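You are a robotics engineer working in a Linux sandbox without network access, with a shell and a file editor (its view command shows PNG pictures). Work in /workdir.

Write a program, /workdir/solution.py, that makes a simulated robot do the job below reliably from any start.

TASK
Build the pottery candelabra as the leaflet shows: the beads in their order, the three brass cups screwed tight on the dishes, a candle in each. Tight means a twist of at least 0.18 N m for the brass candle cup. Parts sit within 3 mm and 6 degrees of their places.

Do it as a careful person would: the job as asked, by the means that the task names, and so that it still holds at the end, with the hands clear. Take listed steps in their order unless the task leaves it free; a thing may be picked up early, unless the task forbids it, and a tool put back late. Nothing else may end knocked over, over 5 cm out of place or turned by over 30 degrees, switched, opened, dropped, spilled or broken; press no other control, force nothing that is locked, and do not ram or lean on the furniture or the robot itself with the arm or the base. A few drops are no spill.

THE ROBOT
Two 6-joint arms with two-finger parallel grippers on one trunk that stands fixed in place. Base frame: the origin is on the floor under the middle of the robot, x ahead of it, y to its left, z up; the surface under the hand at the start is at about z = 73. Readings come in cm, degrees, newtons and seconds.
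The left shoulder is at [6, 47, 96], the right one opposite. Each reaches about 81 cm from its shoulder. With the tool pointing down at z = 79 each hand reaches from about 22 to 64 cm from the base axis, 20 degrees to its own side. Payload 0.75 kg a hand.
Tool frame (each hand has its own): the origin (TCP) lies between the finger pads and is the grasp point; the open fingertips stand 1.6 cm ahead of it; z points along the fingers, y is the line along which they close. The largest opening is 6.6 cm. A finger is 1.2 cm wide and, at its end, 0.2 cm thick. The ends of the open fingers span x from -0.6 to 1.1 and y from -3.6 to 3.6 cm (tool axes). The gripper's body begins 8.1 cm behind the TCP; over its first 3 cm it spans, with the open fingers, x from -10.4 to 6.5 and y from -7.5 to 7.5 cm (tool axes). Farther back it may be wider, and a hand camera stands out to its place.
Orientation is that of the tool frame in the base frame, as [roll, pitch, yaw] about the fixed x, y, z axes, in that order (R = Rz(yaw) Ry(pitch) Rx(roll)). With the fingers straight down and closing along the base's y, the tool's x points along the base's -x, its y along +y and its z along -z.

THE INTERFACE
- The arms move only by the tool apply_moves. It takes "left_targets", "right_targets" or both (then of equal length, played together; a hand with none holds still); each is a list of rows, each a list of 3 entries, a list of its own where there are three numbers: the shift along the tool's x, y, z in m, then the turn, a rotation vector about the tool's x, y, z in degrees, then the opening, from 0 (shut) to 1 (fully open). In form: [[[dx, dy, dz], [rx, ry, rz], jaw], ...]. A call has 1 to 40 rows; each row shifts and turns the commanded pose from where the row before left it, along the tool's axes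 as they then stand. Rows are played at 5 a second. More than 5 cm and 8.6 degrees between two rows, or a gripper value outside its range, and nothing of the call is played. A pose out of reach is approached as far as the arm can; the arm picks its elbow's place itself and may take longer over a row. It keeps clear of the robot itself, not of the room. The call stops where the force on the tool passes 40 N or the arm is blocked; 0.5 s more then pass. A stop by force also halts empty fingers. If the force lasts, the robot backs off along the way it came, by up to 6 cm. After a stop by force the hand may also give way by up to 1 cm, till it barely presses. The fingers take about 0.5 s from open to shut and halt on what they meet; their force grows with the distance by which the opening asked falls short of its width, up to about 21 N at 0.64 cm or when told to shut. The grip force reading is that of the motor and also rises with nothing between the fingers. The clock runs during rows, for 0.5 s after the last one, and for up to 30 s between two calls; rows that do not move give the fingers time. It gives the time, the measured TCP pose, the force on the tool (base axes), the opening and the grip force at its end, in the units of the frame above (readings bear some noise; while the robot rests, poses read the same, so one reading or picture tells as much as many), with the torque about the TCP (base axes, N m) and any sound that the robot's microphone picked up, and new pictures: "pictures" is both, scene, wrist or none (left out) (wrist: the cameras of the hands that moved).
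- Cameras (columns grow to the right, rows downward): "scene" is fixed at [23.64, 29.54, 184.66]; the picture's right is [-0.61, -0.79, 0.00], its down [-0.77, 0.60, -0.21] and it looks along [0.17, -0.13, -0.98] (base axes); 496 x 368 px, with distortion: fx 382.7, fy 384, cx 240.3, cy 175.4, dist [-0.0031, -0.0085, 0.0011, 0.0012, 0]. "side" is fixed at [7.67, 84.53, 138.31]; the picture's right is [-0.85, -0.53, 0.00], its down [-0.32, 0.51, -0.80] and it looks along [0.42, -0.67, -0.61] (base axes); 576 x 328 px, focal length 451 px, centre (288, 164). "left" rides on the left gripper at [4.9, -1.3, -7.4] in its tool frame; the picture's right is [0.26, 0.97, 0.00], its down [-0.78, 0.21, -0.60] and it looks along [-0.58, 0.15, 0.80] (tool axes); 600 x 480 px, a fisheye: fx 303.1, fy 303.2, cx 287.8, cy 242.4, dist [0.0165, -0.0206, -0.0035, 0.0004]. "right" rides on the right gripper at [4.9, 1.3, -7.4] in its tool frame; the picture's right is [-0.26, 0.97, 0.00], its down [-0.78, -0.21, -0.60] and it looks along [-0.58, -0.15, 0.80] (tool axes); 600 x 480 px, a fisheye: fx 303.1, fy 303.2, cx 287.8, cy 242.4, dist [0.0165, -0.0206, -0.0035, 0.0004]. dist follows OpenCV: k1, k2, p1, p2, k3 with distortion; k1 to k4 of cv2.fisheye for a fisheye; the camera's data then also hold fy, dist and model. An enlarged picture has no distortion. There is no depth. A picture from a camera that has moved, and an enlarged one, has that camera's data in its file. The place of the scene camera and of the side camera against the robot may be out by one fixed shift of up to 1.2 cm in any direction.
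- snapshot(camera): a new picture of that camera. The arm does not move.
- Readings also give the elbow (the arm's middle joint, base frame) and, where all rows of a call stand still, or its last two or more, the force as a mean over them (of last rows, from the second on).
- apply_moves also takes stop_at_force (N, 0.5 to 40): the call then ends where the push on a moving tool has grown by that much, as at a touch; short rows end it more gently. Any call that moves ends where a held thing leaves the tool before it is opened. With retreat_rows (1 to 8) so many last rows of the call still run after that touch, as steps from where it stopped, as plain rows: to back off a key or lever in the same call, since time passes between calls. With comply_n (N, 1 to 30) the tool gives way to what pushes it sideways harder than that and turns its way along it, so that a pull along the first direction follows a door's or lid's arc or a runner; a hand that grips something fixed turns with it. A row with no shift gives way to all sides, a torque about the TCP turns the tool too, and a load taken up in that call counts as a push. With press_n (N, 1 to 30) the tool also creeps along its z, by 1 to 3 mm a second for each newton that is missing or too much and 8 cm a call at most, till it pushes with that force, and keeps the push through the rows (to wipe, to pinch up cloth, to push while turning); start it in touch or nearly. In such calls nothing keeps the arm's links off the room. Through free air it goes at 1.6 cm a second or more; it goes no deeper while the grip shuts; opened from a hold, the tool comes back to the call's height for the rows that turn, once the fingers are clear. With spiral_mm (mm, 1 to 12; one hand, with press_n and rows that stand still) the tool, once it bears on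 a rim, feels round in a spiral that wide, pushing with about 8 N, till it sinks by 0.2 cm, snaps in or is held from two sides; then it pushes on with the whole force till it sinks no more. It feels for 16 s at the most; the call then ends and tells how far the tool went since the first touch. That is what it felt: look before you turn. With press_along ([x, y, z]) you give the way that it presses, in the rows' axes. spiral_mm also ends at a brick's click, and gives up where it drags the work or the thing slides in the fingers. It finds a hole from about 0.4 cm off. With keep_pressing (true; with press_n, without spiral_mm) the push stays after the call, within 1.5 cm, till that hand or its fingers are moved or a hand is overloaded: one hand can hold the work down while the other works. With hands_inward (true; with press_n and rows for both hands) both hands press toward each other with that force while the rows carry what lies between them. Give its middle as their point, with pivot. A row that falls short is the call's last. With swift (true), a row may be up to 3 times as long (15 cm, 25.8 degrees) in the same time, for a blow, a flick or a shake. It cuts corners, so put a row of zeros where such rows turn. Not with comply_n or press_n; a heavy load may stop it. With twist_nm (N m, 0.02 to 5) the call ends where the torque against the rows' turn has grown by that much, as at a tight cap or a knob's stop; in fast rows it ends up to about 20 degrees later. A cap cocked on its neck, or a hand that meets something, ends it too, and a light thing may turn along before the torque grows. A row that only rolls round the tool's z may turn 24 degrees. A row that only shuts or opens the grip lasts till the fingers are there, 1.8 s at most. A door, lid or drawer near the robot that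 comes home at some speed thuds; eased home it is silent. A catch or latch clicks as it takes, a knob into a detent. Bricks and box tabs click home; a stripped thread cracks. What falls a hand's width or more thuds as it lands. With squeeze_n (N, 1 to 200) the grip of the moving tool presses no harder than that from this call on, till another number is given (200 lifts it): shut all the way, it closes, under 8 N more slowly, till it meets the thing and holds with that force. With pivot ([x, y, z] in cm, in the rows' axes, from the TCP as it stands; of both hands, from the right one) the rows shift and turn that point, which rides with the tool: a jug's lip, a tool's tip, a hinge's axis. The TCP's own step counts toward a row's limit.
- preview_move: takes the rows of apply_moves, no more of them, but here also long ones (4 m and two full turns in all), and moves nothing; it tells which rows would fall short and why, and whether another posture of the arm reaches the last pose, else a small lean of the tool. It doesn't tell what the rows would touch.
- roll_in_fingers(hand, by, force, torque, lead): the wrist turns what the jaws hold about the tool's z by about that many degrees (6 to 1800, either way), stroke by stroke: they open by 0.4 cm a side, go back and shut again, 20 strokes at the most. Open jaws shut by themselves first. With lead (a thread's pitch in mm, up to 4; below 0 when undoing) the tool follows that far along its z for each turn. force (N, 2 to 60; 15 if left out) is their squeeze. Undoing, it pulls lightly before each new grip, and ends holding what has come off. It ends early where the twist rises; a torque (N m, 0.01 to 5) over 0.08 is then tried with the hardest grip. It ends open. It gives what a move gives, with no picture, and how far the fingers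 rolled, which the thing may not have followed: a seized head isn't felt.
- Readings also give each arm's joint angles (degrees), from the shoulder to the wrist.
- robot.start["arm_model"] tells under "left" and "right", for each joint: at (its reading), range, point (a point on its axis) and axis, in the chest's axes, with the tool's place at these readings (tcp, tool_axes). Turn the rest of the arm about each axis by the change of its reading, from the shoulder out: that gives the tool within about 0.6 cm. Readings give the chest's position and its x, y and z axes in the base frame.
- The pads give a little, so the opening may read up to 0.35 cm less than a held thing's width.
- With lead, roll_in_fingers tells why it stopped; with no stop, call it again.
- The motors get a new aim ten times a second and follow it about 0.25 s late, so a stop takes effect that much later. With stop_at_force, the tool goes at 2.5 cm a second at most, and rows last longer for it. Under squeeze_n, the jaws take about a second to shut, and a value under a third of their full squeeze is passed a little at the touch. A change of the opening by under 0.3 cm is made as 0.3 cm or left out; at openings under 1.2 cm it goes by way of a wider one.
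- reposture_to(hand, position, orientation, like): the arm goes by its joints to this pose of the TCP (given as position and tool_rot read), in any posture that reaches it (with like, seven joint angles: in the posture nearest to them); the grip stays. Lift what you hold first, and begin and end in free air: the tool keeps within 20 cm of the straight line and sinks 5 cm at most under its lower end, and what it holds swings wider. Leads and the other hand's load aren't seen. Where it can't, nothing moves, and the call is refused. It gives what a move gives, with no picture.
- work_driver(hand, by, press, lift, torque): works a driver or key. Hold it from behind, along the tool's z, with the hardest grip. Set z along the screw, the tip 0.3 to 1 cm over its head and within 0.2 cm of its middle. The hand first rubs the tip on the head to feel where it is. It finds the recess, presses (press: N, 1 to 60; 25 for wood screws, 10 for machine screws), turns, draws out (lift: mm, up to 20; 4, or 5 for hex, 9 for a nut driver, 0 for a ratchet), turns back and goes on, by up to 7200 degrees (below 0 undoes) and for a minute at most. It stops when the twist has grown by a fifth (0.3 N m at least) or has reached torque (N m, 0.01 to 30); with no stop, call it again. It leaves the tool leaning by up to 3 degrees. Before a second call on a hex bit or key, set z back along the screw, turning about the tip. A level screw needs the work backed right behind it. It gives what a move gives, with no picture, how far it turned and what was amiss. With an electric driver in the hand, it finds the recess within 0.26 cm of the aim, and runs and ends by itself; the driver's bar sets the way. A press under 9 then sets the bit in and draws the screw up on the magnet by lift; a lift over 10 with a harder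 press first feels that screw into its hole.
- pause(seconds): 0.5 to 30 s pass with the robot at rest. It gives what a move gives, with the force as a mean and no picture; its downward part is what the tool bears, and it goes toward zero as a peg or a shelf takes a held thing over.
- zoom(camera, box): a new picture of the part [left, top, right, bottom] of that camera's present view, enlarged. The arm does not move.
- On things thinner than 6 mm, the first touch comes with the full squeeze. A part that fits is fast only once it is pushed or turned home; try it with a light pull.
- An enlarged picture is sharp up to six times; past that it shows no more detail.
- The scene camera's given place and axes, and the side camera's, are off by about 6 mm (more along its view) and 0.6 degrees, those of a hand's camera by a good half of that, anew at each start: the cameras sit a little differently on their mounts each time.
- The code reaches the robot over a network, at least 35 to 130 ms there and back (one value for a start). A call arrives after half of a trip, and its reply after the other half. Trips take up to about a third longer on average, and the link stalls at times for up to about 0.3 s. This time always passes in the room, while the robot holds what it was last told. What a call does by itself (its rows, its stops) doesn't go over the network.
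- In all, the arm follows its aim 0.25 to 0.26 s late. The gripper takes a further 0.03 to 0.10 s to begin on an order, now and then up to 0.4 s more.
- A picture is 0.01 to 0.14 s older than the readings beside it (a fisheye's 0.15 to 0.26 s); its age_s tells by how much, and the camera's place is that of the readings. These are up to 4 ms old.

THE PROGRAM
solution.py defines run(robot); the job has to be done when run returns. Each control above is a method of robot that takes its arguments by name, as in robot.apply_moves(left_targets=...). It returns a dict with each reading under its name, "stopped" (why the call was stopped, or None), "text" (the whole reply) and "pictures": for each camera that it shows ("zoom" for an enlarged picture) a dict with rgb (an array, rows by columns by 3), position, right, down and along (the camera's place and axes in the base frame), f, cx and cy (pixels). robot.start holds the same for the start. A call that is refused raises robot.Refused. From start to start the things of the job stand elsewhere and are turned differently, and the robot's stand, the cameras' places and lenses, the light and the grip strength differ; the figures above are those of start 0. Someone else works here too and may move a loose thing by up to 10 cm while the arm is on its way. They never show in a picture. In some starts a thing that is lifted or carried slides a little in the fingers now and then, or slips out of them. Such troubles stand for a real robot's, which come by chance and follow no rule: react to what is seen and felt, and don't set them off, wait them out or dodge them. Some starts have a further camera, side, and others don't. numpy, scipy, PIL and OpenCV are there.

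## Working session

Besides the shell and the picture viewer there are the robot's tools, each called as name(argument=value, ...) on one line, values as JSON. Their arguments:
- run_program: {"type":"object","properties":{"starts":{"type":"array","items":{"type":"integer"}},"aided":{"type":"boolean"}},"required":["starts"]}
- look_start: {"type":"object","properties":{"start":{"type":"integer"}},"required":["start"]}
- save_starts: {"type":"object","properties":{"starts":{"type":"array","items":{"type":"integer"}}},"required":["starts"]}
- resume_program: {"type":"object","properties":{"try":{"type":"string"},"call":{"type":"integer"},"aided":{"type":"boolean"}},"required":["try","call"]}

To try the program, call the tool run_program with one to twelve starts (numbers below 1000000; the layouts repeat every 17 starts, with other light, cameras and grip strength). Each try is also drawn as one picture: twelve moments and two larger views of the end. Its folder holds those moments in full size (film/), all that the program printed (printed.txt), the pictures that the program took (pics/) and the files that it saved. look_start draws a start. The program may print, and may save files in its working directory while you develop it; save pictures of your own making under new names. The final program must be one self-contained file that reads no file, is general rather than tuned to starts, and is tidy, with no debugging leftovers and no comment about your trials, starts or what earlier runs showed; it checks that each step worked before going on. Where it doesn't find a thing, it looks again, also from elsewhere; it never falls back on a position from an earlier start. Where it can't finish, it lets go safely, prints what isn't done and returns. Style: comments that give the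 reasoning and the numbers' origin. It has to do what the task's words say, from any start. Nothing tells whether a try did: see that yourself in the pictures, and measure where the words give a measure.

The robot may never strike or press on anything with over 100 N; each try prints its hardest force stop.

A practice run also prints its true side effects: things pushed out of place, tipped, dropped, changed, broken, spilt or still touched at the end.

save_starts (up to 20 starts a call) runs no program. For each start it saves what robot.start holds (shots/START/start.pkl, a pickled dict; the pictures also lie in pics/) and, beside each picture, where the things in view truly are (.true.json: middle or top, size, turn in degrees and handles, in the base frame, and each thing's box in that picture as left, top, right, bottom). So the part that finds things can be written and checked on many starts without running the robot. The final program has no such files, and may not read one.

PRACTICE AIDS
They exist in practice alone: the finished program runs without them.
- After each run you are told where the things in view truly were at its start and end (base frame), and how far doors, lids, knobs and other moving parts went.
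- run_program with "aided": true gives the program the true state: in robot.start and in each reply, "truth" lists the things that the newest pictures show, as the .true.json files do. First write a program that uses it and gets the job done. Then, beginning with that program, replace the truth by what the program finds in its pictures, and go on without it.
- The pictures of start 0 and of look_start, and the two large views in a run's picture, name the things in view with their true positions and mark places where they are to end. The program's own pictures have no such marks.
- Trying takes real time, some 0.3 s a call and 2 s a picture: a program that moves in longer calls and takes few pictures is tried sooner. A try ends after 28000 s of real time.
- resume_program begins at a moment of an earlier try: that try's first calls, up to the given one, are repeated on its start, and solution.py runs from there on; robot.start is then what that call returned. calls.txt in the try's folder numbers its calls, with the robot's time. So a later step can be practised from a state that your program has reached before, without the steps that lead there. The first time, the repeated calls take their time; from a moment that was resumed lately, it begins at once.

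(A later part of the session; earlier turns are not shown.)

```bash
cd /workdir && sed -n 1,290p src/p8_job.py
```

```text
# -------------------------------------------------------------------------------------- the job

# The leaflet's steps 2 to 7: what goes on the first outer rod, the middle one and the other.
LEAFLET = (('diamond', 'ball', 'diamond'), ('ball', 'disc', 'ball'), ('disc', 'barrel', 'disc'),
           ('dish',) * 3, ('cup',) * 3, ('candle',) * 3)
# Leans and rolls from which an arm first sights the base; together they move every joint.
CALIBRATION = ((0, 0), (5, 70), (30, 20), (5, -70), (20, -20))
# The tilts of its axis at which a part may come to rest, on the flat or on the mat's edge.
TILTS = {'diamond': (0, 25, 50, 90), 'ball': (0, 25, 55, 90), 'barrel': (0, 90), 'disc': (0, 22),
         'dish': (0, 22, 180), 'cup': (0, 90, 180), 'candle': (0, 90)}
STROKE = 140                         # the last joint turns a cup from minus to plus this angle
TIGHT = 0.18                         # N m, as the task asks
FIRM = 1.4 * TIGHT                   # what is aimed at, where the grip allows it
WRIST_FRICTION = 0.03                # N m that the last joint reads when it turns in free air


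class Job:
    def __init__(self, robot):
        self.robot = robot
        self.arms = [Arm(robot, side) for side in ('left', 'right')]
        self.plan = Planner(self.arms)
        self.base = self.room = None
        self.surveyed = None         # the base's place in the survey, until a hand has seen it
        self.drags = 0
        self.unsure = True           # whether the table has to be surveyed before going on

    # ---- getting about

    def bring(self, arm, p, R, picture=True):
        arm.parked = False
        if not arm.aim_known:
            arm.jump(arm.q)
        arm.glide(self.room.route(arm, p, R), picture=picture)

    def bring_to_look(self, plan):
        self.bring(plan.arm, plan.p - LOOK[0] * plan.R[:, 2] + LOOK[1] * UP, plan.R)

    def withdraw(self, arm, picture=False):
        """Draw the open fingers off a part, first along themselves."""
        p, R = arm.pose
        near, far = (p - 2.5 * R[:, 2], R), (p - LOOK[0] * R[:, 2] + LOOK[1] * UP, R)
        arm.glide(np.vstack([arm.line(arm.pose, near), arm.line(near, far)]), 1.5, picture=picture)

    def park(self, arm):
        """Fold an arm back over the robot's stand, clear of the work and of the scene camera."""
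        if not arm.parked:
            p = np.array([11.0, -20.0 * arm.sign, 103.0])
            R = leaning(arm.bearing(p), 0)
            if self.room:
                self.bring(arm, p, R, picture=False)
            arm.jump(arm.inverse(p, R))
            arm.parked = True

    def use(self, arm):
        """Make ready to work with this arm.  Tells whether it had to look at the base first."""
        self.park(self.arms[1 - self.arms.index(arm)])
        views = CALIBRATION[:self.surveyed is not None] if arm.calibrated else CALIBRATION
        for lean, roll in views:
            plan = self.plan.overview(arm, lean, roll)
            if plan.possible:
                arm.jaw = 1.0
                self.bring(arm, plan.p, plan.R)
                picture = arm.picture()
                if not arm.camera_known:
                    arm.find_camera([picture, self.robot.start['pictures'][arm.side]])
                self.base.sight(arm, arm.view(picture))
        if self.surveyed is not None:
            if not any(self.base.stacks):                  # the survey places a bare plate best
                self.room.slide(self.base.p - self.surveyed - self.room.shift)
            self.surveyed = None
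            debug('offset', self.room.shift, 'base', self.base.p, turn_vector(self.base.R))  #DEV
        arm.calibrated = True
        return bool(views)

    # ---- looking

    def survey(self):
        """Find the base and the loose parts from overhead."""
        for arm in self.arms:
            self.park(arm)
        survey = Survey(overhead_tiles(self.robot))
        found = survey.find_base()
        if not found:
            raise Trouble('the base does not show')
        (p, R), base = found, self.base
        shift = self.room.shift if self.room else np.zeros(3)
        if base is None:
            base = self.base = Base(self.arms, p, R)
        else:
            R = R @ about(2, 180 * (R[:, 0] @ base.R[:, 0] < 0))
            if norm((p + shift - base.p)[:2]) > 2 or angle(R[:, 0], base.R[:, 0]) > 6:
                base.p, base.R = p + shift, R
            base.loosen([1.5, 1.5, 0.5, 3.0, 3.0, 3.0])
        self.room = self.plan.room = Room(survey, survey.find_things(base.model(), p, R), base)
        self.room.slide(shift)
        self.surveyed, self.unsure = p, False
        debug('survey', p, ['%s %.0f %.0f %.2f%s' % (t.kind, *t.p[:2], t.score, 'L' * int(t.R[2, 2] < .5)) for t in self.room.things])  #DEV
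        show_survey(survey, self.room)  #DEV

    def loose(self, kind):
        """The loose parts of this kind that a hand may reach: 78 cm from a shoulder at most."""
        return [thing for thing in self.room.things
                if thing.kind == kind and self.plan.distances(thing.p).min() < 78]

    def look_around(self, kind):
        """Look for a part with the hands' cameras, which see behind what hides it from overhead."""
        base, room = self.base, self.room
        for side, bearing in ((0, -60), (1, 60), (0, -15), (1, 15), (0, 20), (1, -20)):
            arm = self.arms[side]
            self.use(arm)
            arm.jaw = 1.0
            self.bring(arm, arm.shoulder + about(2, bearing) @ [34, 0, 5], leaning(bearing, 0))
            survey = Survey([arm.view()], room.regions)
            survey.count_as_ground(base.model()[:1], base.p, base.R)
            things = survey.find_things(base.model()[1:], base.p, base.R)
            debug('look around', ['%s %.0f %.0f %.2f' % (t.kind, *t.p[:2], t.score) for t in things])  #DEV
            found = [thing for thing in things if thing.kind == kind and thing.score > 0.5
                     and all(norm(thing.p - p) > 3 for p in self.plan.failures)]
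            room.things = found + [thing for thing in room.things
                                   if all(norm(thing.p - new.p) > 3 for new in found)]
            if found:
                return

    def locate(self, thing, view):
        """Find a loose part near its surveyed place, in whichever way it rests."""
        base, model, fits = self.base, alone(thing.shape), []
        on_plate = off_plate((thing.p - base.p) @ base.R) < 0
        floor = base.p[2] if on_plate else self.room.floor(thing.p)
        view.cover(base.model()[1:], base.p, base.R)
        for tilt in TILTS[thing.kind]:
            span = 180 if tilt == 90 and thing.kind in BEADS else 360
            for yaw in range(0, span, 30 if tilt == 90 else 60) if tilt % 180 else (0,):
                R = about(2, yaw) @ about(1, tilt)
                p = np.r_[thing.p[:2], floor + resting_height(thing.shape, R[:, 2])]
                weight = belief([2, 2, 0.5], 12 if tilt else 4)
                for place in search(view, model, p, R, 80):
                    ray = place - view.eye
                    place = view.eye + ray * np.clip((p - view.eye)[2] / ray[2], 0.8, 1.2)
                    fits.append(Fit(view, model, (place, R), weight, (8, 5, 3, 2, 1.5, 1.5), (p, R)))
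                    fits[-1].score *= (1 - 0.05 * (tilt > 0)) * min(fits[-1].length / 8, 1)
        fit = best(fits)
        debug('locate', thing.kind, '%.2f' % fit.score, 'len %.0f' % fit.length, fit.p, fit.p - thing.p, 'axis', fit.R[:, 2], np.sort([f.score for f in fits])[::-1][:6])  #DEV
        show('locate', view, fit)  #DEV
        if fit.score < 0.5:
            raise Trouble(f'the {thing.kind} is not where it was seen')
        if norm((fit.p - thing.p)[:2]) < 2.2:              # farther off, it has been moved
            self.room.slide(fit.p - thing.p)
        thing.p, thing.R, thing.score = fit.p, fit.R, 1.0

    def look_in_hand(self, arm):
        """See how the held part sits in the fingers.  Returns the view, with the part masked."""
        held, (p, R), view = arm.held, arm.pose, arm.view()
        if arm.opening < 2 * held.shape.radius - 0.8:
            arm.held = None
            raise Trouble(f'the {held.kind} has slipped out')
        # The fingers centre it between them, but it may slide on the pads and swing about them.
        model, (p0, R0) = alone(held.shape), (p + R @ (held.p * [1, 0, 1]), R @ held.R)
        weight, reaches = belief([0.4, 0.05, 0.4], [4, 8, 4], R), (10, 8, 5, 3, 2, 1.5, 1.5)
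        fit = Fit(view, model, (p0, R0), weight, reaches, step=0.1)
        if fit.score < 0.7:
            tilts = [turn(R @ tilt) @ R0 for tilt in ((0, 0, 0), (0, 14, 0), (0, -14, 0), (0, 30, 0),
                                                      (0, -30, 0), (10, 0, 0), (-10, 0, 0))]
            other = best(Fit(view, model, (place, tilted), weight, reaches[1:], (p0, tilted), 0.1)
                         for tilted in tilts for place in search(view, model, p0, tilted, 40))
            fit = other if other.score > fit.score + 0.04 else fit
        debug('in hand', held.kind, '%.2f' % fit.score, R.T @ (fit.p - p), R.T @ (fit.p - p0), 'turn', turn_vector(swing(held.R[:, 2], R.T @ fit.R[:, 2])), 'gap', arm.opening)  #DEV
        show('hand', view, fit)  #DEV
        if fit.score < 0.4:
            raise Trouble(f'the {held.kind} does not show in the fingers')
        held.p, held.R = R.T @ (fit.p - p), R.T @ fit.R
        view.cover(model, fit.p, fit.R)
        return view

    def look_at_top(self, arm, index):
        """Fit the top part of a stack.  Returns the fit, its height over its seat, and the axis."""
        base, view = self.base, arm.view()
        kind = base.stacks[index][-1]
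        model, seat = alone(SHAPES[kind]), [ROD_X[index], 0, base.seat(index, kind, -1)]
        clear = view.mask.copy()
        view.cover(model, base.p + base.R @ seat, base.R, grow=10)
        p, R = base.sight(arm, view)
        view.mask, p, axis = clear, p + R @ seat, R[:, 2]
        fit = best(Fit(view, model, (p + up * axis, R), belief([0.08, 0.08, 0.5], 3, R),
                       (6, 4, 3, 2, 1.5, 1.5), (p, R), 0.1) for up in (0, 0.45, 1.0))
        debug('top', kind, '%.2f' % fit.score, 'len %.0f' % fit.length, R.T @ (fit.p - p), 'tilt %.1f' % angle(fit.R[:, 2], axis))  #DEV
        show('top', view, fit)  #DEV
        return fit, (fit.p - p) @ axis, axis

    # ---- handling

    def close_on(self, arm, width, name):
        arm.grip(0)
        debug('gap', arm.opening, arm.reply[arm.side + '_grasp_force'])  #DEV
        if not -0.6 < arm.opening - width < 0.3:           # the pads give by up to 0.35 cm
            arm.grip(width + 1.5)
            raise Trouble(f'the fingers did not get hold of the {name}')

    def fetch(self, things, index):
        """Pick up the handiest of these things, and return the arm that holds it."""
        looked = None
        for _ in range(6):
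            plan = self.plan.grasp(things, index, looked)
            if not plan.possible:
                raise Trouble('no hand can get at one' if things else 'there is none to be seen')
            arm, thing = plan.arm, plan.thing
            debug('grasp', arm.side, thing.kind, thing.p, 'cost %.1f' % plan.cost, 'lean %.0f' % angle(plan.held.R[:, 2], -UP), arm.inverse(plan.p, plan.R))  #DEV
            if looked and looked.arm is arm and norm(turn_vector(plan.R @ looked.R.T)) < 25:
                break
            if not self.use(arm):
                arm.jaw = 1.0
                self.bring_to_look(plan)
                self.plan.failures.append(thing.p)
                self.locate(thing, arm.view())
                self.plan.failures.pop()
                looked, things = plan, [thing]
        self.plan.failures.append(thing.p)
        # A second look from just short of the grip takes out the arm's error at this posture.
        arm.jaw = open_for(thing.kind, 1.0) / FULL_OPENING
        arm.move(plan.p - 2.5 * plan.R[:, 2], plan.R, picture=True)
        view = arm.view()
        fit = Fit(view, alone(thing.shape), (thing.p, thing.R), belief(0.3, 3), step=0.1)
        debug('near %.2f' % fit.score, fit.p - thing.p)  #DEV
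        show('near', view, fit)  #DEV
        if fit.score < 0.45:
            raise Trouble(f'the {thing.kind} is no longer where it was')
        thing.p, thing.R = fit.p, fit.R
        arm.move(thing.p - arm.pose[1] @ (plan.held.p + 1.9 * UP), pace=1)
        for short in (1.0, 0.0):
            axis = arm.pose[1][:, 2]
            arm.settle(plan.held.p, thing.p, axis, 0.2)
            arm.steer(plan.held.p, thing.p, axis, arm.miss(plan.held.p, thing.p) @ axis - short,
                      free=short > 0)
        p, R = arm.pose
        debug('at grasp', R.T @ (thing.p - p) - plan.held.p)  #DEV
        self.close_on(arm, 2 * thing.shape.radius, thing.kind)
        self.room.things.remove(thing)
        upside_down = plan.held.R[:, 2] @ R.T @ thing.R[:, 2] < 0
        arm.held = Thing(thing.kind, R.T @ (thing.p - p),
                         R.T @ thing.R @ about(0, 180 * upside_down), 1.0)
        arm.move(p + 4 * UP, picture=True)
        self.look_in_hand(arm)
        self.plan.failures.pop()
        return arm

    def set_down(self, arm, index=None, shift=None):
        """Put the held part on a free spot."""
        plan, held = self.plan.set_down(arm, index, shift), arm.held
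        if not plan.possible:
            raise Trouble(f'there is no place to put the {held.kind} down')
        point, axis = plan.p + plan.R @ held.p, plan.R @ held.R[:, 2]
        debug('set down', arm.side, held.kind, point, axis, 'cost %.1f' % plan.cost)  #DEV
        self.bring(arm, plan.p + 3 * UP, plan.R)
        self.look_in_hand(arm)
        R = swing(plan.R @ held.R[:, 2], axis) @ plan.R
        # The floor's height is known to some 0.3 cm; the soft joints take up the excess.
        arm.move(point - R @ held.p - 0.3 * UP, R, pace=0.6, free=False)
        p, R = arm.pose
        arm.release(open_for(held.kind, 0.8))
        self.room.things.append(Thing(held.kind, p + R @ held.p, R @ held.R, 1.0))
        self.unsure |= 45 < angle(axis, UP) < 85           # it falls over to one side
        self.withdraw(arm)

    def drag(self, plan, shift):
        """Pull the base along the table by its middle rod: it is too heavy to lift."""
        arm, base = plan.arm, self.base
        arm.jaw = 3.0 / FULL_OPENING
        self.bring_to_look(plan)
        p, _ = base.sight(arm, arm.view())
        goal = plan.p + p - base.p
        arm.move(goal - 2.5 * plan.R[:, 2], plan.R)
        arm.move(goal, plan.R, pace=1, free=False)
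        self.close_on(arm, 2 * ROD_RADIUS, 'middle rod')
        # The hand sinks with the plate as that comes off the mat.
        under = base.p + np.mgrid[-13:14:2, -4:5, 0:1].reshape(3, -1).T @ about(2, base.yaw).T
        way = np.outer(np.linspace(0, 1, 30), shift)
        way[:, 2] = self.room.floor(under + way[:, None]).mean(1) - self.room.floor(under).mean()
        p, R = arm.pose
        self.unsure = True
        arm.glide(arm.inverse(p + way, np.broadcast_to(R, (30, 3, 3))), 0.8, free=False)
        base.p = base.p + arm.pose[0] - p
        arm.release(3.0)
        self.withdraw(arm)

    def present(self, arm, index):
        """Hold a part just over its place.  Returns the base's pose as the hand then sees it,
        or None if that can't be done with this grip."""
        base, held = self.base, arm.held
        middle = np.array([ROD_X[index], 0, base.mouth(index, held.kind) + held.shape.half])
        for _ in range(4):
            plan, planned = self.plan.mount(arm, held, index), held.R[:, 2]
```

```bash
cd /workdir && sed -n 291,530p src/p8_job.py; cat dev/hook.py dev/mk.sh dev/sub.py dev/env.py
```

```text
            debug('mount cost %.1f' % plan.cost, 'lean %.0f' % angle(arm.held.R[:, 2], -UP), arm.inverse(plan.p, plan.R))  #DEV
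            if not plan.possible:
                return None
            R = self.wound_back(arm, plan.p, plan.R) if held.kind == 'cup' else plan.R
            seen = base.p, base.R
            for height, go in ((HOVER, partial(self.bring, arm)),
                               (1.3, partial(arm.move, pace=1, picture=True)),
                               (0.9, partial(arm.move, pace=1))):
                R = swing(R @ held.R[:, 2], seen[1][:, 2]) @ R
                go(seen[0] + seen[1] @ (middle + height * UP) - R @ held.p, R)
                if height < 1:
                    return seen
                seen = base.sight(arm, self.look_in_hand(arm))
                if angle(planned, held.R[:, 2]) > 3:       # it has swung in the fingers
                    break
        raise Trouble(f'the {held.kind} does not stay put in the fingers')

    def mount(self, arm, index):
        """Put the held part on its rod, or a candle into its cup, and let go of it.

        Returns False, with the part still in the hand, if it has to be gripped another way.
        """
        base, held = self.base, arm.held
        kind, half = held.kind, held.shape.half
        try:
            for _ in range(3):
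                seen = self.present(arm, index)
                if not seen:
                    return False
                axis, foot = seen[1][:, 2], held.p - half * held.R[:, 2]
                mouth = seen[0] + seen[1] @ [ROD_X[index], 0, base.mouth(index, kind)]
                # The chamfers end 0.22 cm down; a cup goes 0.4 cm before its thread bears.
                entered = arm.thread(foot, mouth, axis, 0.31 if kind == 'cup' else 0.5)
                debug('entered', entered)  #DEV
                base.loosen([0.3, 0.3, 0.03, 0.2, 0.2, 1.5])
                if entered:
                    break
                arm.move(arm.pose[0] + 2 * axis, pace=1)
            else:
                raise Trouble(f'the {kind} does not go on')
            # A cup is pressed onto its thread and a candle home; the others drop the last 0.2 cm.
            seat = base.seat(index, kind) - half - base.mouth(index, kind)
            end = {'cup': -0.65, 'candle': seat - 0.45}.get(kind, seat + 0.2)
            arm.move(arm.pose[0] + (arm.miss(foot, mouth) @ axis + end) * axis, pace=0.8, free=False)
            debug('down', seen[1].T @ -arm.miss(foot, mouth), '%.2f' % seat, arm.reply[arm.side + '_wrist_force'])  #DEV
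            if kind == 'cup':
                self.stroke(arm)
            else:
                arm.release(open_for(kind, 0.6))
                self.withdraw(arm, picture=True)
            return True
        finally:
            # One that has slipped out over the rod may be in its place all the same.
            if arm.held is None and norm((arm.pose[0] - base.rods()[index])[:2]) < 9:
                base.stacks[index].append(kind)

    # ---- the cups

    @staticmethod
    def wound_back(arm, p, R):
        """The tool's axes with the last joint turned back to the beginning of a stroke."""
        return arm.forward(np.r_[arm.inverse(p, R)[:5], -STROKE * arm.sign])[1]

    def stroke(self, arm):
        """Turn the held cup on by one stroke and let go.  Returns the twist that it reached."""
        q6 = arm.q[5]  #DEV
        twists = [arm.roll(STROKE - arm.sign * arm.q[5], 12, twist_nm=0.12)]
        debug('stroke %.2f' % twists[0], 'turned %.1f' % (arm.sign * (arm.q[5] - q6)), arm.pose[0], arm.reply[arm.side + '_wrist_force'], arm.opening)  #DEV
        reached = 0.0
        if arm.reply['stopped'] or twists[0] > 0.15:
            # At its seat it is turned on in small steps.  The fingers slip on it from 0.2 to
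            # 0.35 N m and would walk off it in a long slide, hence no more than 40 degrees.
            # One reading scatters by 0.035 N m, so three are averaged.
            while len(twists) < 17 and arm.sign * arm.q[5] < HIGHEST[5] - 3 and reached < FIRM:
                twists.append(arm.roll(2.5, 3))
                if len(twists) > 3:
                    reached = max(reached, np.mean(twists[-3:]) - WRIST_FRICTION)
            debug('  steps', np.array(twists), 'reached %.3f' % reached)  #DEV
        # The fingers open under load: to take the strain off first might twist the cup back.
        arm.held = None
        arm.grip(open_for('cup', 0.5))
        return reached

    def tighten(self, index):
        """Screw down the cup that sits on a rod, stroke by stroke, until it is tight."""
        base, held = self.base, gripped('cup', 0)
        stack = base.stacks[index]
        stack.pop()
        plans = [self.plan.mount(arm, held, index) for arm in self.arms]
        stack.append('cup')
        plan = min(plans, key=lambda plan: plan.cost + 100 * plan.arm.parked)
        arm = plan.arm
        if not plan.possible:
            raise Trouble('no hand can get at the cup from above')
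        if norm(arm.pose[0] - plan.p) > 2:
            self.use(arm)
            arm.jaw = open_for('cup', 1.0) / FULL_OPENING
            p = base.p + base.R @ [ROD_X[index], 0, base.seat(index, 'cup', -1) + 5]
            self.bring(arm, p, self.wound_back(arm, p, plan.R), picture=False)
        for _ in range(10):
            arm.roll(-STROKE - arm.sign * arm.q[5], 24)
            arm.follow([], picture=True, free=False)
            fit, high, axis = self.look_at_top(arm, index)
            if fit.score < 0.45:
                return False
            R = swing(arm.pose[1][:, 2], -axis) @ arm.pose[1]
            arm.move(fit.p - R @ held.p, R, pace=0.8)
            arm.settle(held.p, fit.p, axis, 0.07)
            self.close_on(arm, 2 * held.shape.radius, 'cup')
            arm.move(arm.pose[0] - 0.1 * axis, pace=1, free=False)
            twist = self.stroke(arm)
            base.loosen([0.1, 0.1, 0.02, 0.1, 0.1, 2.0])
            if twist > TIGHT + 0.025:
                self.withdraw(arm, picture=True)
                return True
        raise Trouble('the cup does not come tight')

    # ---- the steps; each tells whether it is done, and is repeated until it is

    def place_base(self):
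        """Bring the base to where it stands firm and every rod can be reached from above."""
        if self.surveyed is not None:
            self.use(min(self.arms, key=lambda arm: norm(arm.shoulder - self.base.p)))
        near = self.plan.distances(self.base.rods()).min(0).max() < UPRIGHT_REACH + 1.5
        # It turns as it is pulled, and may end up on the mat's edge after all.
        if near and self.drags >= (1 if angle(self.base.R[:, 2], UP) < 1.5 else 2):
            return True
        shift, in_way, plan = self.plan.drag()
        debug('drag', shift, [t.kind for t in in_way], plan.arm.side, 'cost %.1f' % plan.cost)  #DEV
        if norm(shift) < 2:
            return True
        if in_way:
            self.set_down(self.fetch(in_way[:1], None), shift=shift)
        elif not self.use(plan.arm):
            self.drag(plan, shift)
            self.drags += 1
        return False

    def add(self, index, level):
        """Do one of the leaflet's steps on one rod."""
        kind, stack = LEAFLET[level][index], self.base.stacks[index]
        if len(stack) == level:
            if len(self.plan.failures) > 1 or not self.loose(kind):
                self.look_around(kind)
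            things = self.loose(kind)
            blocker = self.plan.blocker(things, index)
            if blocker:
                self.set_down(self.fetch([blocker], None))
                return False
            arm = self.fetch(things, index)
            if not self.mount(arm, index):
                self.set_down(arm, index)
                return False
        if kind == 'cup' and not self.tighten(index) or not self.sits(index):
            stack.pop()
            raise Trouble(f'the {kind} is not on its rod')
        return True

    def sits(self, index):
        """Whether the top part of a stack is really there, looking from several sides if need be."""
        base = self.base
        kind = base.stacks[index][-1]
        arms = [arm for arm in self.arms if not arm.parked]
        for attempt in range(4):
            if attempt or not arms:
                point = base.p + base.R @ [ROD_X[index], 0, base.seat(index, kind, -1)]
                plan = self.plan.viewpoint(point, attempt)
                self.use(plan.arm)
                self.bring(plan.arm, plan.p, plan.R)
                arms = [plan.arm]
            fit, high, _ = self.look_at_top(arms[0], index)
            if fit.score > 0.5:
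                if abs(high) > 0.3:
                    print(f'The {kind} on rod {index + 1} seems to sit {high:.1f} cm high.')
                return True
        return False

    def recover(self):
        """After trouble: put down what is held, get the hands clear and look at the table anew."""
        for arm in self.arms:
            if arm.held:
                arm.grip(0)
            if arm.held and arm.opening > 2 * arm.held.shape.radius - 0.8:
                self.set_down(arm)
            elif not arm.parked and arm.jaw < 0.1:
                arm.release(max(arm.opening + 1, 3))
        self.survey()

    def insist(self, task, step, *arguments):
        """Repeat a step until it is done, recovering from trouble in between."""
        debug('=====', task)  #DEV
        self.plan.variety, self.plan.failures, reason = 0.0, [], 'it takes too many moves'
        for _ in range(12):
            try:
                if self.unsure:
                    self.recover()
                if step(*arguments):
                    return
            except (Trouble, self.robot.Refused) as trouble:
                debug('TROUBLE', trouble)  #DEV
                self.unsure, reason = True, trouble
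                self.plan.variety += 1.5
        raise Trouble(f'could not {task}: {reason}')

    def finish(self):
        """Let go safely and take the hands away."""
        for arm in self.arms:
            for _ in range(3):
                try:
                    if arm.held:
                        self.set_down(arm)
                    if arm.jaw < 0.1:
                        arm.release(arm.opening + 1.5)
                    self.park(arm)
                except (Trouble, self.robot.Refused) as trouble:
                    print(f'The {arm.side} hand was held up: {trouble}.')


def run(robot):
    robot = Log(robot)  #DEV
    job = Job(robot)
    try:
        job.insist('bring the base within reach', job.place_base)
        for level, kinds in enumerate(LEAFLET):
            for index in (0, 2, 1):
                job.insist(f'put a {kinds[index]} on rod {index + 1}', job.add, index, level)
                checkpoint(job)  #DEV
        print('The candelabra is built.')
    except Trouble as trouble:
        print(f'Not finished: {trouble}.  The steps after that are not done either.')
    job.finish()
import pickle as _pickle, time as _time, os as _os
np.set_printoptions(precision=2, suppress=True, linewidth=200)
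_LOG = []; _N = [0]; _T = [0.0]; _F = []
def debug(*a):
    if not _F: _F.append(open('debug.txt', 'w') if _os.environ.get('DEVOUT') is None else __import__('sys').stdout)
    print('[%d %.0fs]' % (_N[0], _T[0]), *a, file=_F[0], flush=True)
def overlay(view, *fits):
    im = view.rgb[..., ::-1].copy(); im[view.mask > 0] = im[view.mask > 0] * 0.6 + 30
    for f in fits:
        for q, g in zip(getattr(f, 'pixels', []), getattr(f, 'found', [])):
            cv2.circle(im, (int(q[0] * 16), int(q[1] * 16)), 11, (0, 255, 0) if g > .35 else (255, 0, 255), -1, cv2.LINE_AA, 4)
    return im
def show(tag, view, *fits):
    if _os.environ.get('DEVOUT') is None: cv2.imwrite('ov_%04d_%s.jpg' % (_N[0], tag), overlay(view, *fits), [1, 92])
def show_survey(S, room):
    if _os.environ.get('DEVOUT') is not None: return
    im = S.colour[..., ::-1].astype(np.uint8).copy()
    for m, c in ((S.mat, (255, 255, 0)), (S.cloth, (0, 255, 255)), (S.leaflet, (255, 0, 255))): cv2.drawContours(im, cv2.findContours(m, cv2.RETR_LIST, cv2.CHAIN_APPROX_NONE)[0], -1, c, 1)
    for t in room.things:
        r, c = S.shown_at(t.p - room.shift).astype(int); cv2.putText(im, '%s %.2f' % (t.kind[:4], t.score), (int(c) - 20, int(r) - 12), 0, .4, (255, 255, 255), 1, cv2.LINE_AA); cv2.circle(im, (int(c), int(r)), 2, (0, 255, 0), -1)
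    cv2.imwrite('ov_%04d_survey.jpg' % _N[0], im, [1, 92])
class Log:
    def __init__(s, robot): s.r = robot; s.start = robot.start; s.Refused = robot.Refused; s.f = open('calls.pkl', 'wb'); _pickle.dump(dict(call='start', args={}, reply=s.strip(robot.start)), s.f)
    def strip(s, r):
        d = {a: b for a, b in r.items() if a != 'pictures'}
        d['pictures'] = {c: {a: b for a, b in p.items() if a != 'rgb'} for c, p in r.get('pictures', {}).items()}
        for c, p in r.get('pictures', {}).items():
            fn = 'im_%04d_%s.png' % (_N[0], c); cv2.imwrite(fn, p['rgb'][..., ::-1]); d['pictures'][c]['file'] = fn
        return d
    def __getattr__(s, name):
        f = getattr(s.r, name)
        def g(**k):
            t = _time.time(); r = f(**k); _N[0] += 1; _T[0] = r.get('time_s', _T[0])
            _pickle.dump(dict(call=name, args=k, reply=s.strip(r), wall=_time.time() - t), s.f); s.f.flush()
            return r
        return g
import io as _io, base64 as _b64, zlib as _zlib
class _P(_pickle.Pickler):
    def persistent_id(s, o):
        if isinstance(o, Log): return ('robot', 0)
        if isinstance(o, type) and globals().get(o.__name__) is o: return ('class', o.__name__)
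        if isinstance(o, Turned):
            for k, v in SHAPES.items():
                if v is o: return ('shape', k)
        if isinstance(o, (View, Fit)): return ('none', 0)
        if isinstance(o, np.ndarray) and o.nbytes > 1e6: return ('maps', np.packbits(o < 0))
def _maps(k):
    class S: pass
    S.regions = tuple(np.moveaxis(np.unpackbits(k).reshape(MAP_SIZE + (3,)), -1, 0))
    return Room(S, [], None).maps
def checkpoint(state):
    with open('state_%04d.pkl' % _N[0], 'wb') as f: _P(f).dump(state)
    debug('checkpoint')
def restore(blob, robot):
    class U(_pickle.Unpickler):
        def persistent_load(s, i): return {'robot': lambda k: robot, 'class': lambda k: globals()[k], 'shape': lambda k: SHAPES[k], 'none': lambda k: None, 'maps': _maps}[i[0]](i[1])
    return U(_io.BytesIO(_zlib.decompress(_b64.b64decode(blob)))).load()
#!/bin/bash
# mk.sh [experiment.py [state.pkl]]
cd /workdir
cat src/p*.py dev/hook.py > solution.py
[ -n "$2" ] && python -c "import sys,zlib,base64;print('STATE=%r'%base64.b64encode(zlib.compress(open('$2','rb').read())))" >> solution.py
[ -n "$1" ] && cat $1 >> solution.py
python -m py_compile solution.py
def sub(fn, a, b):
    import glob
    fn=glob.glob('/workdir/src/p%s_*.py'%fn)[0] if isinstance(fn,int) else fn
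    s=open(fn).read(); assert s.count(a)==1, (fn, a[:60], s.count(a)); open(fn,'w').write(s.replace(a,b))
def between(fn, a, b, new):
    import glob
    fn=glob.glob('/workdir/src/p%s_*.py'%fn)[0]
    s=open(fn).read(); i=s.index(a); j=s.index(b,i) if b else len(s); open(fn,'w').write(s[:i]+new+s[j:])
import os, sys, glob, pickle, json, time
os.environ['DEVOUT']='1'; sys.path.insert(0,'/workdir/dev')
for _f in sorted(glob.glob('/workdir/src/p*.py'))+['/workdir/dev/hook.py']: exec(compile(open(_f).read(),_f,'exec'))
from mont import mont
from data import load, pic
class Fake:
    def __init__(s,start): s.start=start
def calls(run):
    out=[]; f=open(run+'/calls.pkl','rb')
    while True:
        try: l=pickle.load(f)
        except EOFError: return out
        for p in l['reply']['pictures'].values(): p['path']=run+'/'+p['file']
        out.append(l)
def withrgb(p): p=dict(p); p['rgb']=cv2.imread(p['path'])[...,::-1].copy(); return p
```

```bash
cd /workdir && ls runs | tail -15; cat dev/mont.py; ls runs/022_start6/ov_03[0-3]* runs/022_start7/ov_03[2-4]*; grep -v "  follow" runs/022_start6/debug.txt | grep -v "    thread" | awk -F'[][ ]' '$2>=305 && $2<=380' | cut -c1-200
```

```text
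019_start2
020_start2
021_start0
021_start2
021_start26
022_start0
022_start1
022_start26
022_start3
022_start4
022_start5
022_start6
022_start7
022_start8
023_start0
import sys,cv2,numpy as np
def mont(ims,cols=3,w=660,h=None,out='v/m.png'):
    ims=[cv2.imread(i) if isinstance(i,str) else i for i in ims]
    if h is None: h=int(max(i.shape[0]*w/i.shape[1] for i in ims))
    g=[]
    for i in ims:
        if i.ndim==2: i=cv2.cvtColor(i.astype(np.uint8),cv2.COLOR_GRAY2BGR)
        s=min(w/i.shape[1],h/i.shape[0]); i=cv2.resize(i,None,fx=s,fy=s,interpolation=cv2.INTER_CUBIC if s>1 else cv2.INTER_AREA)
        o=np.zeros((h,w,3),np.uint8); i=i[:h,:w]; o[:i.shape[0],:i.shape[1]]=i; g.append(o)
    while len(g)%cols: g.append(np.zeros_like(g[0]))
    cv2.imwrite(out,np.vstack([np.hstack(g[k:k+cols]) for k in range(0,len(g),cols)]))
if __name__=='__main__': mont(sys.argv[3:],int(sys.argv[1]),int(sys.argv[2]))
runs/022_start6/ov_0300_base.jpg
runs/022_start6/ov_0300_hand.jpg
runs/022_start6/ov_0310_base.jpg
runs/022_start6/ov_0310_top.jpg
runs/022_start6/ov_0313_locate.jpg
runs/022_start6/ov_0314_near.jpg
runs/022_start6/ov_0319_hand.jpg
runs/022_start6/ov_0320_hand.jpg
runs/022_start6/ov_0325_locate.jpg
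runs/022_start6/ov_0326_locate.jpg
runs/022_start6/ov_0327_locate.jpg
runs/022_start6/ov_0328_near.jpg
runs/022_start6/ov_0333_hand.jpg
runs/022_start6/ov_0334_hand.jpg
runs/022_start6/ov_0339_locate.jpg
runs/022_start7/ov_0324_hand.jpg
runs/022_start7/ov_0325_hand.jpg
runs/022_start7/ov_0330_locate.jpg
runs/022_start7/ov_0331_near.jpg
runs/022_start7/ov_0336_hand.jpg
runs/022_start7/ov_0337_hand.jpg
runs/022_start7/ov_0342_locate.jpg
runs/022_start7/ov_0343_near.jpg
runs/022_start7/ov_0348_hand.jpg
runs/022_start7/ov_0349_base.jpg
runs/022_start7/ov_0349_hand.jpg
[306 516s] entered True
[307 517s] down [ 0.1   0.01 -0.95] -1.35 [-0.8, 1.6, 1.1]
[310 522s] sight right score 0.72 len 99 doubt 0.35 [-0.    0.09 -0.08 -0.1   0.15  0.11]
[310 522s] top dish 0.60 len 53 [ 0.04  0.04 -0.05] tilt 0.9
[310 522s] checkpoint
[310 522s] ===== put a cup on rod 1
[310 522s] grasp left cup [50.88 45.27 75.3 ] cost 6.5 lean 0 [ 2.22 36.6  95.52 -0.   47.87  0.  ]
[313 532s] locate cup 0.51 len 36 [51.8  45.63 74.84] [ 0.92  0.36 -0.46] axis [-0.01  0.02  1.  ] [0.51 0.5  0.47 0.45 0.44 0.44]
[313 532s] grasp left cup [51.8  45.63 74.84] cost 5.9 lean 0 [ 1.16 38.29 93.29  1.65 48.11 -1.66]
[314 535s] near 0.53 [-0.11 -0.01  0.13]
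[315 536s] settle 0.02
[316 537s] settle 0.11
[317 538s] at grasp [-0.02 -0.03 -0.  ]
[318 539s] gap 2.69 31.1
[319 541s] in hand cup 0.59 [-0.1   0.02  1.02] [-0.13  0.02 -0.08] turn [ 3.5  -0.49 -0.11] gap 2.69
[319 541s] mount cost 1017.8 lean 5 [ 49.22  11.89 118.13  -6.54  48.26  -2.84]
[319 541s] set down left cup [51.   45.   75.38] [0. 0. 1.] cost 0.4
[320 544s] in hand cup 0.56 [-0.07  0.03  0.97] [ 0.03  0.03 -0.04] turn [-0.25 -0.27 -0.02] gap 2.69
[324 551s] grasp left cup [51.04 45.01 75.17] cost 5.6 lean 0 [ 2.59 36.94 95.17 -0.15 47.77  0.15]
[325 554s] locate cup 0.59 len 24 [51.22 45.44 75.05] [ 0.19  0.42 -0.12] axis [ 0.21  0.05 -0.98] [0.59 0.56 0.51 0.49 0.48 0.46]
[325 554s] grasp left cup [51.22 45.44 75.05] cost 36.4 lean 135 [-4.74 58.07 59.87 14.53 91.9  18.25]
[326 557s] locate cup 0.75 len 18 [50.74 45.1  76.13] [-0.49 -0.34  1.08] axis [-0.17 -0.08 -0.98] [0.75 0.75 0.51 0.48 0.47 0.46]
[326 557s] grasp left cup [50.74 45.1  76.13] cost 37.4 lean 135 [-17.55  44.69  94.66  53.18  64.86  59.63]
[327 562s] locate cup 0.62 len 27 [50.99 45.7  76.2 ] [0.25 0.6  0.07] axis [ 0.09  0.05 -0.99] [0.62 0.56 0.56 0.5  0.49 0.49]
[327 562s] grasp left cup [50.99 45.7  76.2 ] cost 35.9 lean 135 [-17.02  41.09  99.28  54.15  57.32  41.03]
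[328 566s] near 0.56 [-0.13 -0.09 -0.02]
[329 566s] settle 0.05
[330 567s] settle 0.07
[331 568s] at grasp [-0.02  0.09  0.07]
[332 570s] gap 2.72 31.1
[333 572s] in hand cup 0.71 [ 0.27 -0.01  1.66] [ 0.24 -0.01  0.49] turn [-1.06  9.44 -1.12] gap 2.72
[333 572s] mount cost 2000.0 lean 145 [  48.08   79.72  114.38 -172.14  159.06 -179.93]
[333 572s] set down left cup [51.   45.   75.26] [ 0.54  0.84 -0.  ] cost 22.0
[334 578s] in hand cup 0.76 [0.25 0.03 1.75] [-0.02  0.03  0.09] turn [-1.66  0.69 -1.2 ] gap 2.72
[338 584s] grasp left cup [ 41.63 -11.09  75.34] cost 15.1 lean 40 [58.49 58.42 61.73  0.   19.85 -0.  ]
[339 590s] locate cup 0.73 len 33 [ 41.   -12.24  75.4 ] [-0.63 -1.15  0.06] axis [-0.01  0.01  1.  ] [0.73 0.66 0.52 0.5  0.49 0.48]
[339 590s] grasp left cup [ 41.   -12.24  75.4 ] cost 15.1 lean 40 [59.51 59.45 59.99 -0.72 19.53  0.56]
[340 593s] near 0.77 [ 0.01 -0.02  0.  ]
[341 594s] settle 0.14
[342 595s] settle 0.04
[343 595s] at grasp [-0.07  0.1  -0.04]
[344 597s] gap 2.72 31.0
[345 599s] in hand cup 0.73 [-0.07  0.01  1.1 ] [-0.05  0.01  0.04] turn [ 0.16  0.15 -0.14] gap 2.72
[345 599s] mount cost 1021.6 lean 40 [  26.96   26.05  106.71   35.91   73.57 -138.15]
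[345 599s] set down left cup [45.   18.   75.38] [0. 0. 1.] cost 2.6
[346 604s] in hand cup 0.78 [-0.06  0.01  1.09] [ 0.01  0.01 -0.01] turn [ 0.05  1.61 -0.06] gap 2.72
[350 610s] grasp left cup [45.16 18.01 75.46] cost 5.5 lean 0 [36.57 41.71 84.83 -0.14 52.84  0.13]
[351 616s] locate cup 0.81 len 37 [45.04 17.96 75.63] [-0.13 -0.05  0.17] axis [-0.01  0.02  1.  ] [0.81 0.7  0.54 0.52 0.5  0.49]
[351 616s] grasp left cup [45.04 17.96 75.63] cost 5.6 lean 0 [36.57 41.09 85.66  0.28 52.09 -0.27]
[352 619s] near 0.75 [-0.03 -0.05 -0.06]
[354 621s] settle 0.18
[355 622s] settle 0.07
[356 622s] at grasp [-0.    0.02 -0.2 ]
[357 624s] gap 2.72 31.6
[358 626s] in hand cup 0.72 [-0.11  0.01  0.93] [-0.15  0.01  0.03] turn [-0.61  0.29 -0.  ] gap 2.72
[358 626s] mount cost 14.3 lean 1 [ 45.96  12.73 116.84   0.89  49.97  -0.96]
[359 631s] in hand cup 0.79 [-0.12  0.01  0.95] [-0.01  0.01  0.03] turn [-0.36 -0.31  0.01] gap 2.72
[359 631s] sight left score 0.73 len 86 doubt 0.24 [ 0.02 -0.21  0.   -0.   -0.48  0.36]
[360 633s] in hand cup 0.78 [-0.11  0.01  0.95] [ 0.01  0.01 -0.  ] turn [ 0.09  0.03 -0.  ] gap 2.72
[360 633s] sight left score 0.76 len 73 doubt 0.20 [ 0.02 -0.1   0.02 -0.04 -0.2   0.05]
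[366 638s] entered True
[367 639s] down [-0.08  0.04 -0.5 ] -0.85 [0.2, 1.9, 7.5]
[368 648s] stroke 0.05 turned 282.6 [30.69 20.93 85.06] [0.8, 0.6, 4.2] 2.72
[371 653s] sight left score 0.83 len 58 doubt 0.35 [-0.01 -0.    0.02  0.11 -0.57 -0.09]
[371 653s] top cup 0.71 len 34 [-0.    0.1   0.29] tilt 1.1
[376 658s] settle 0.11
[377 660s] gap 2.69 31.2
[379 666s] stroke 0.11 turned 277.6 [30.77 20.95 85.54] [-0.1, -0.6, 11.4] 2.69
```

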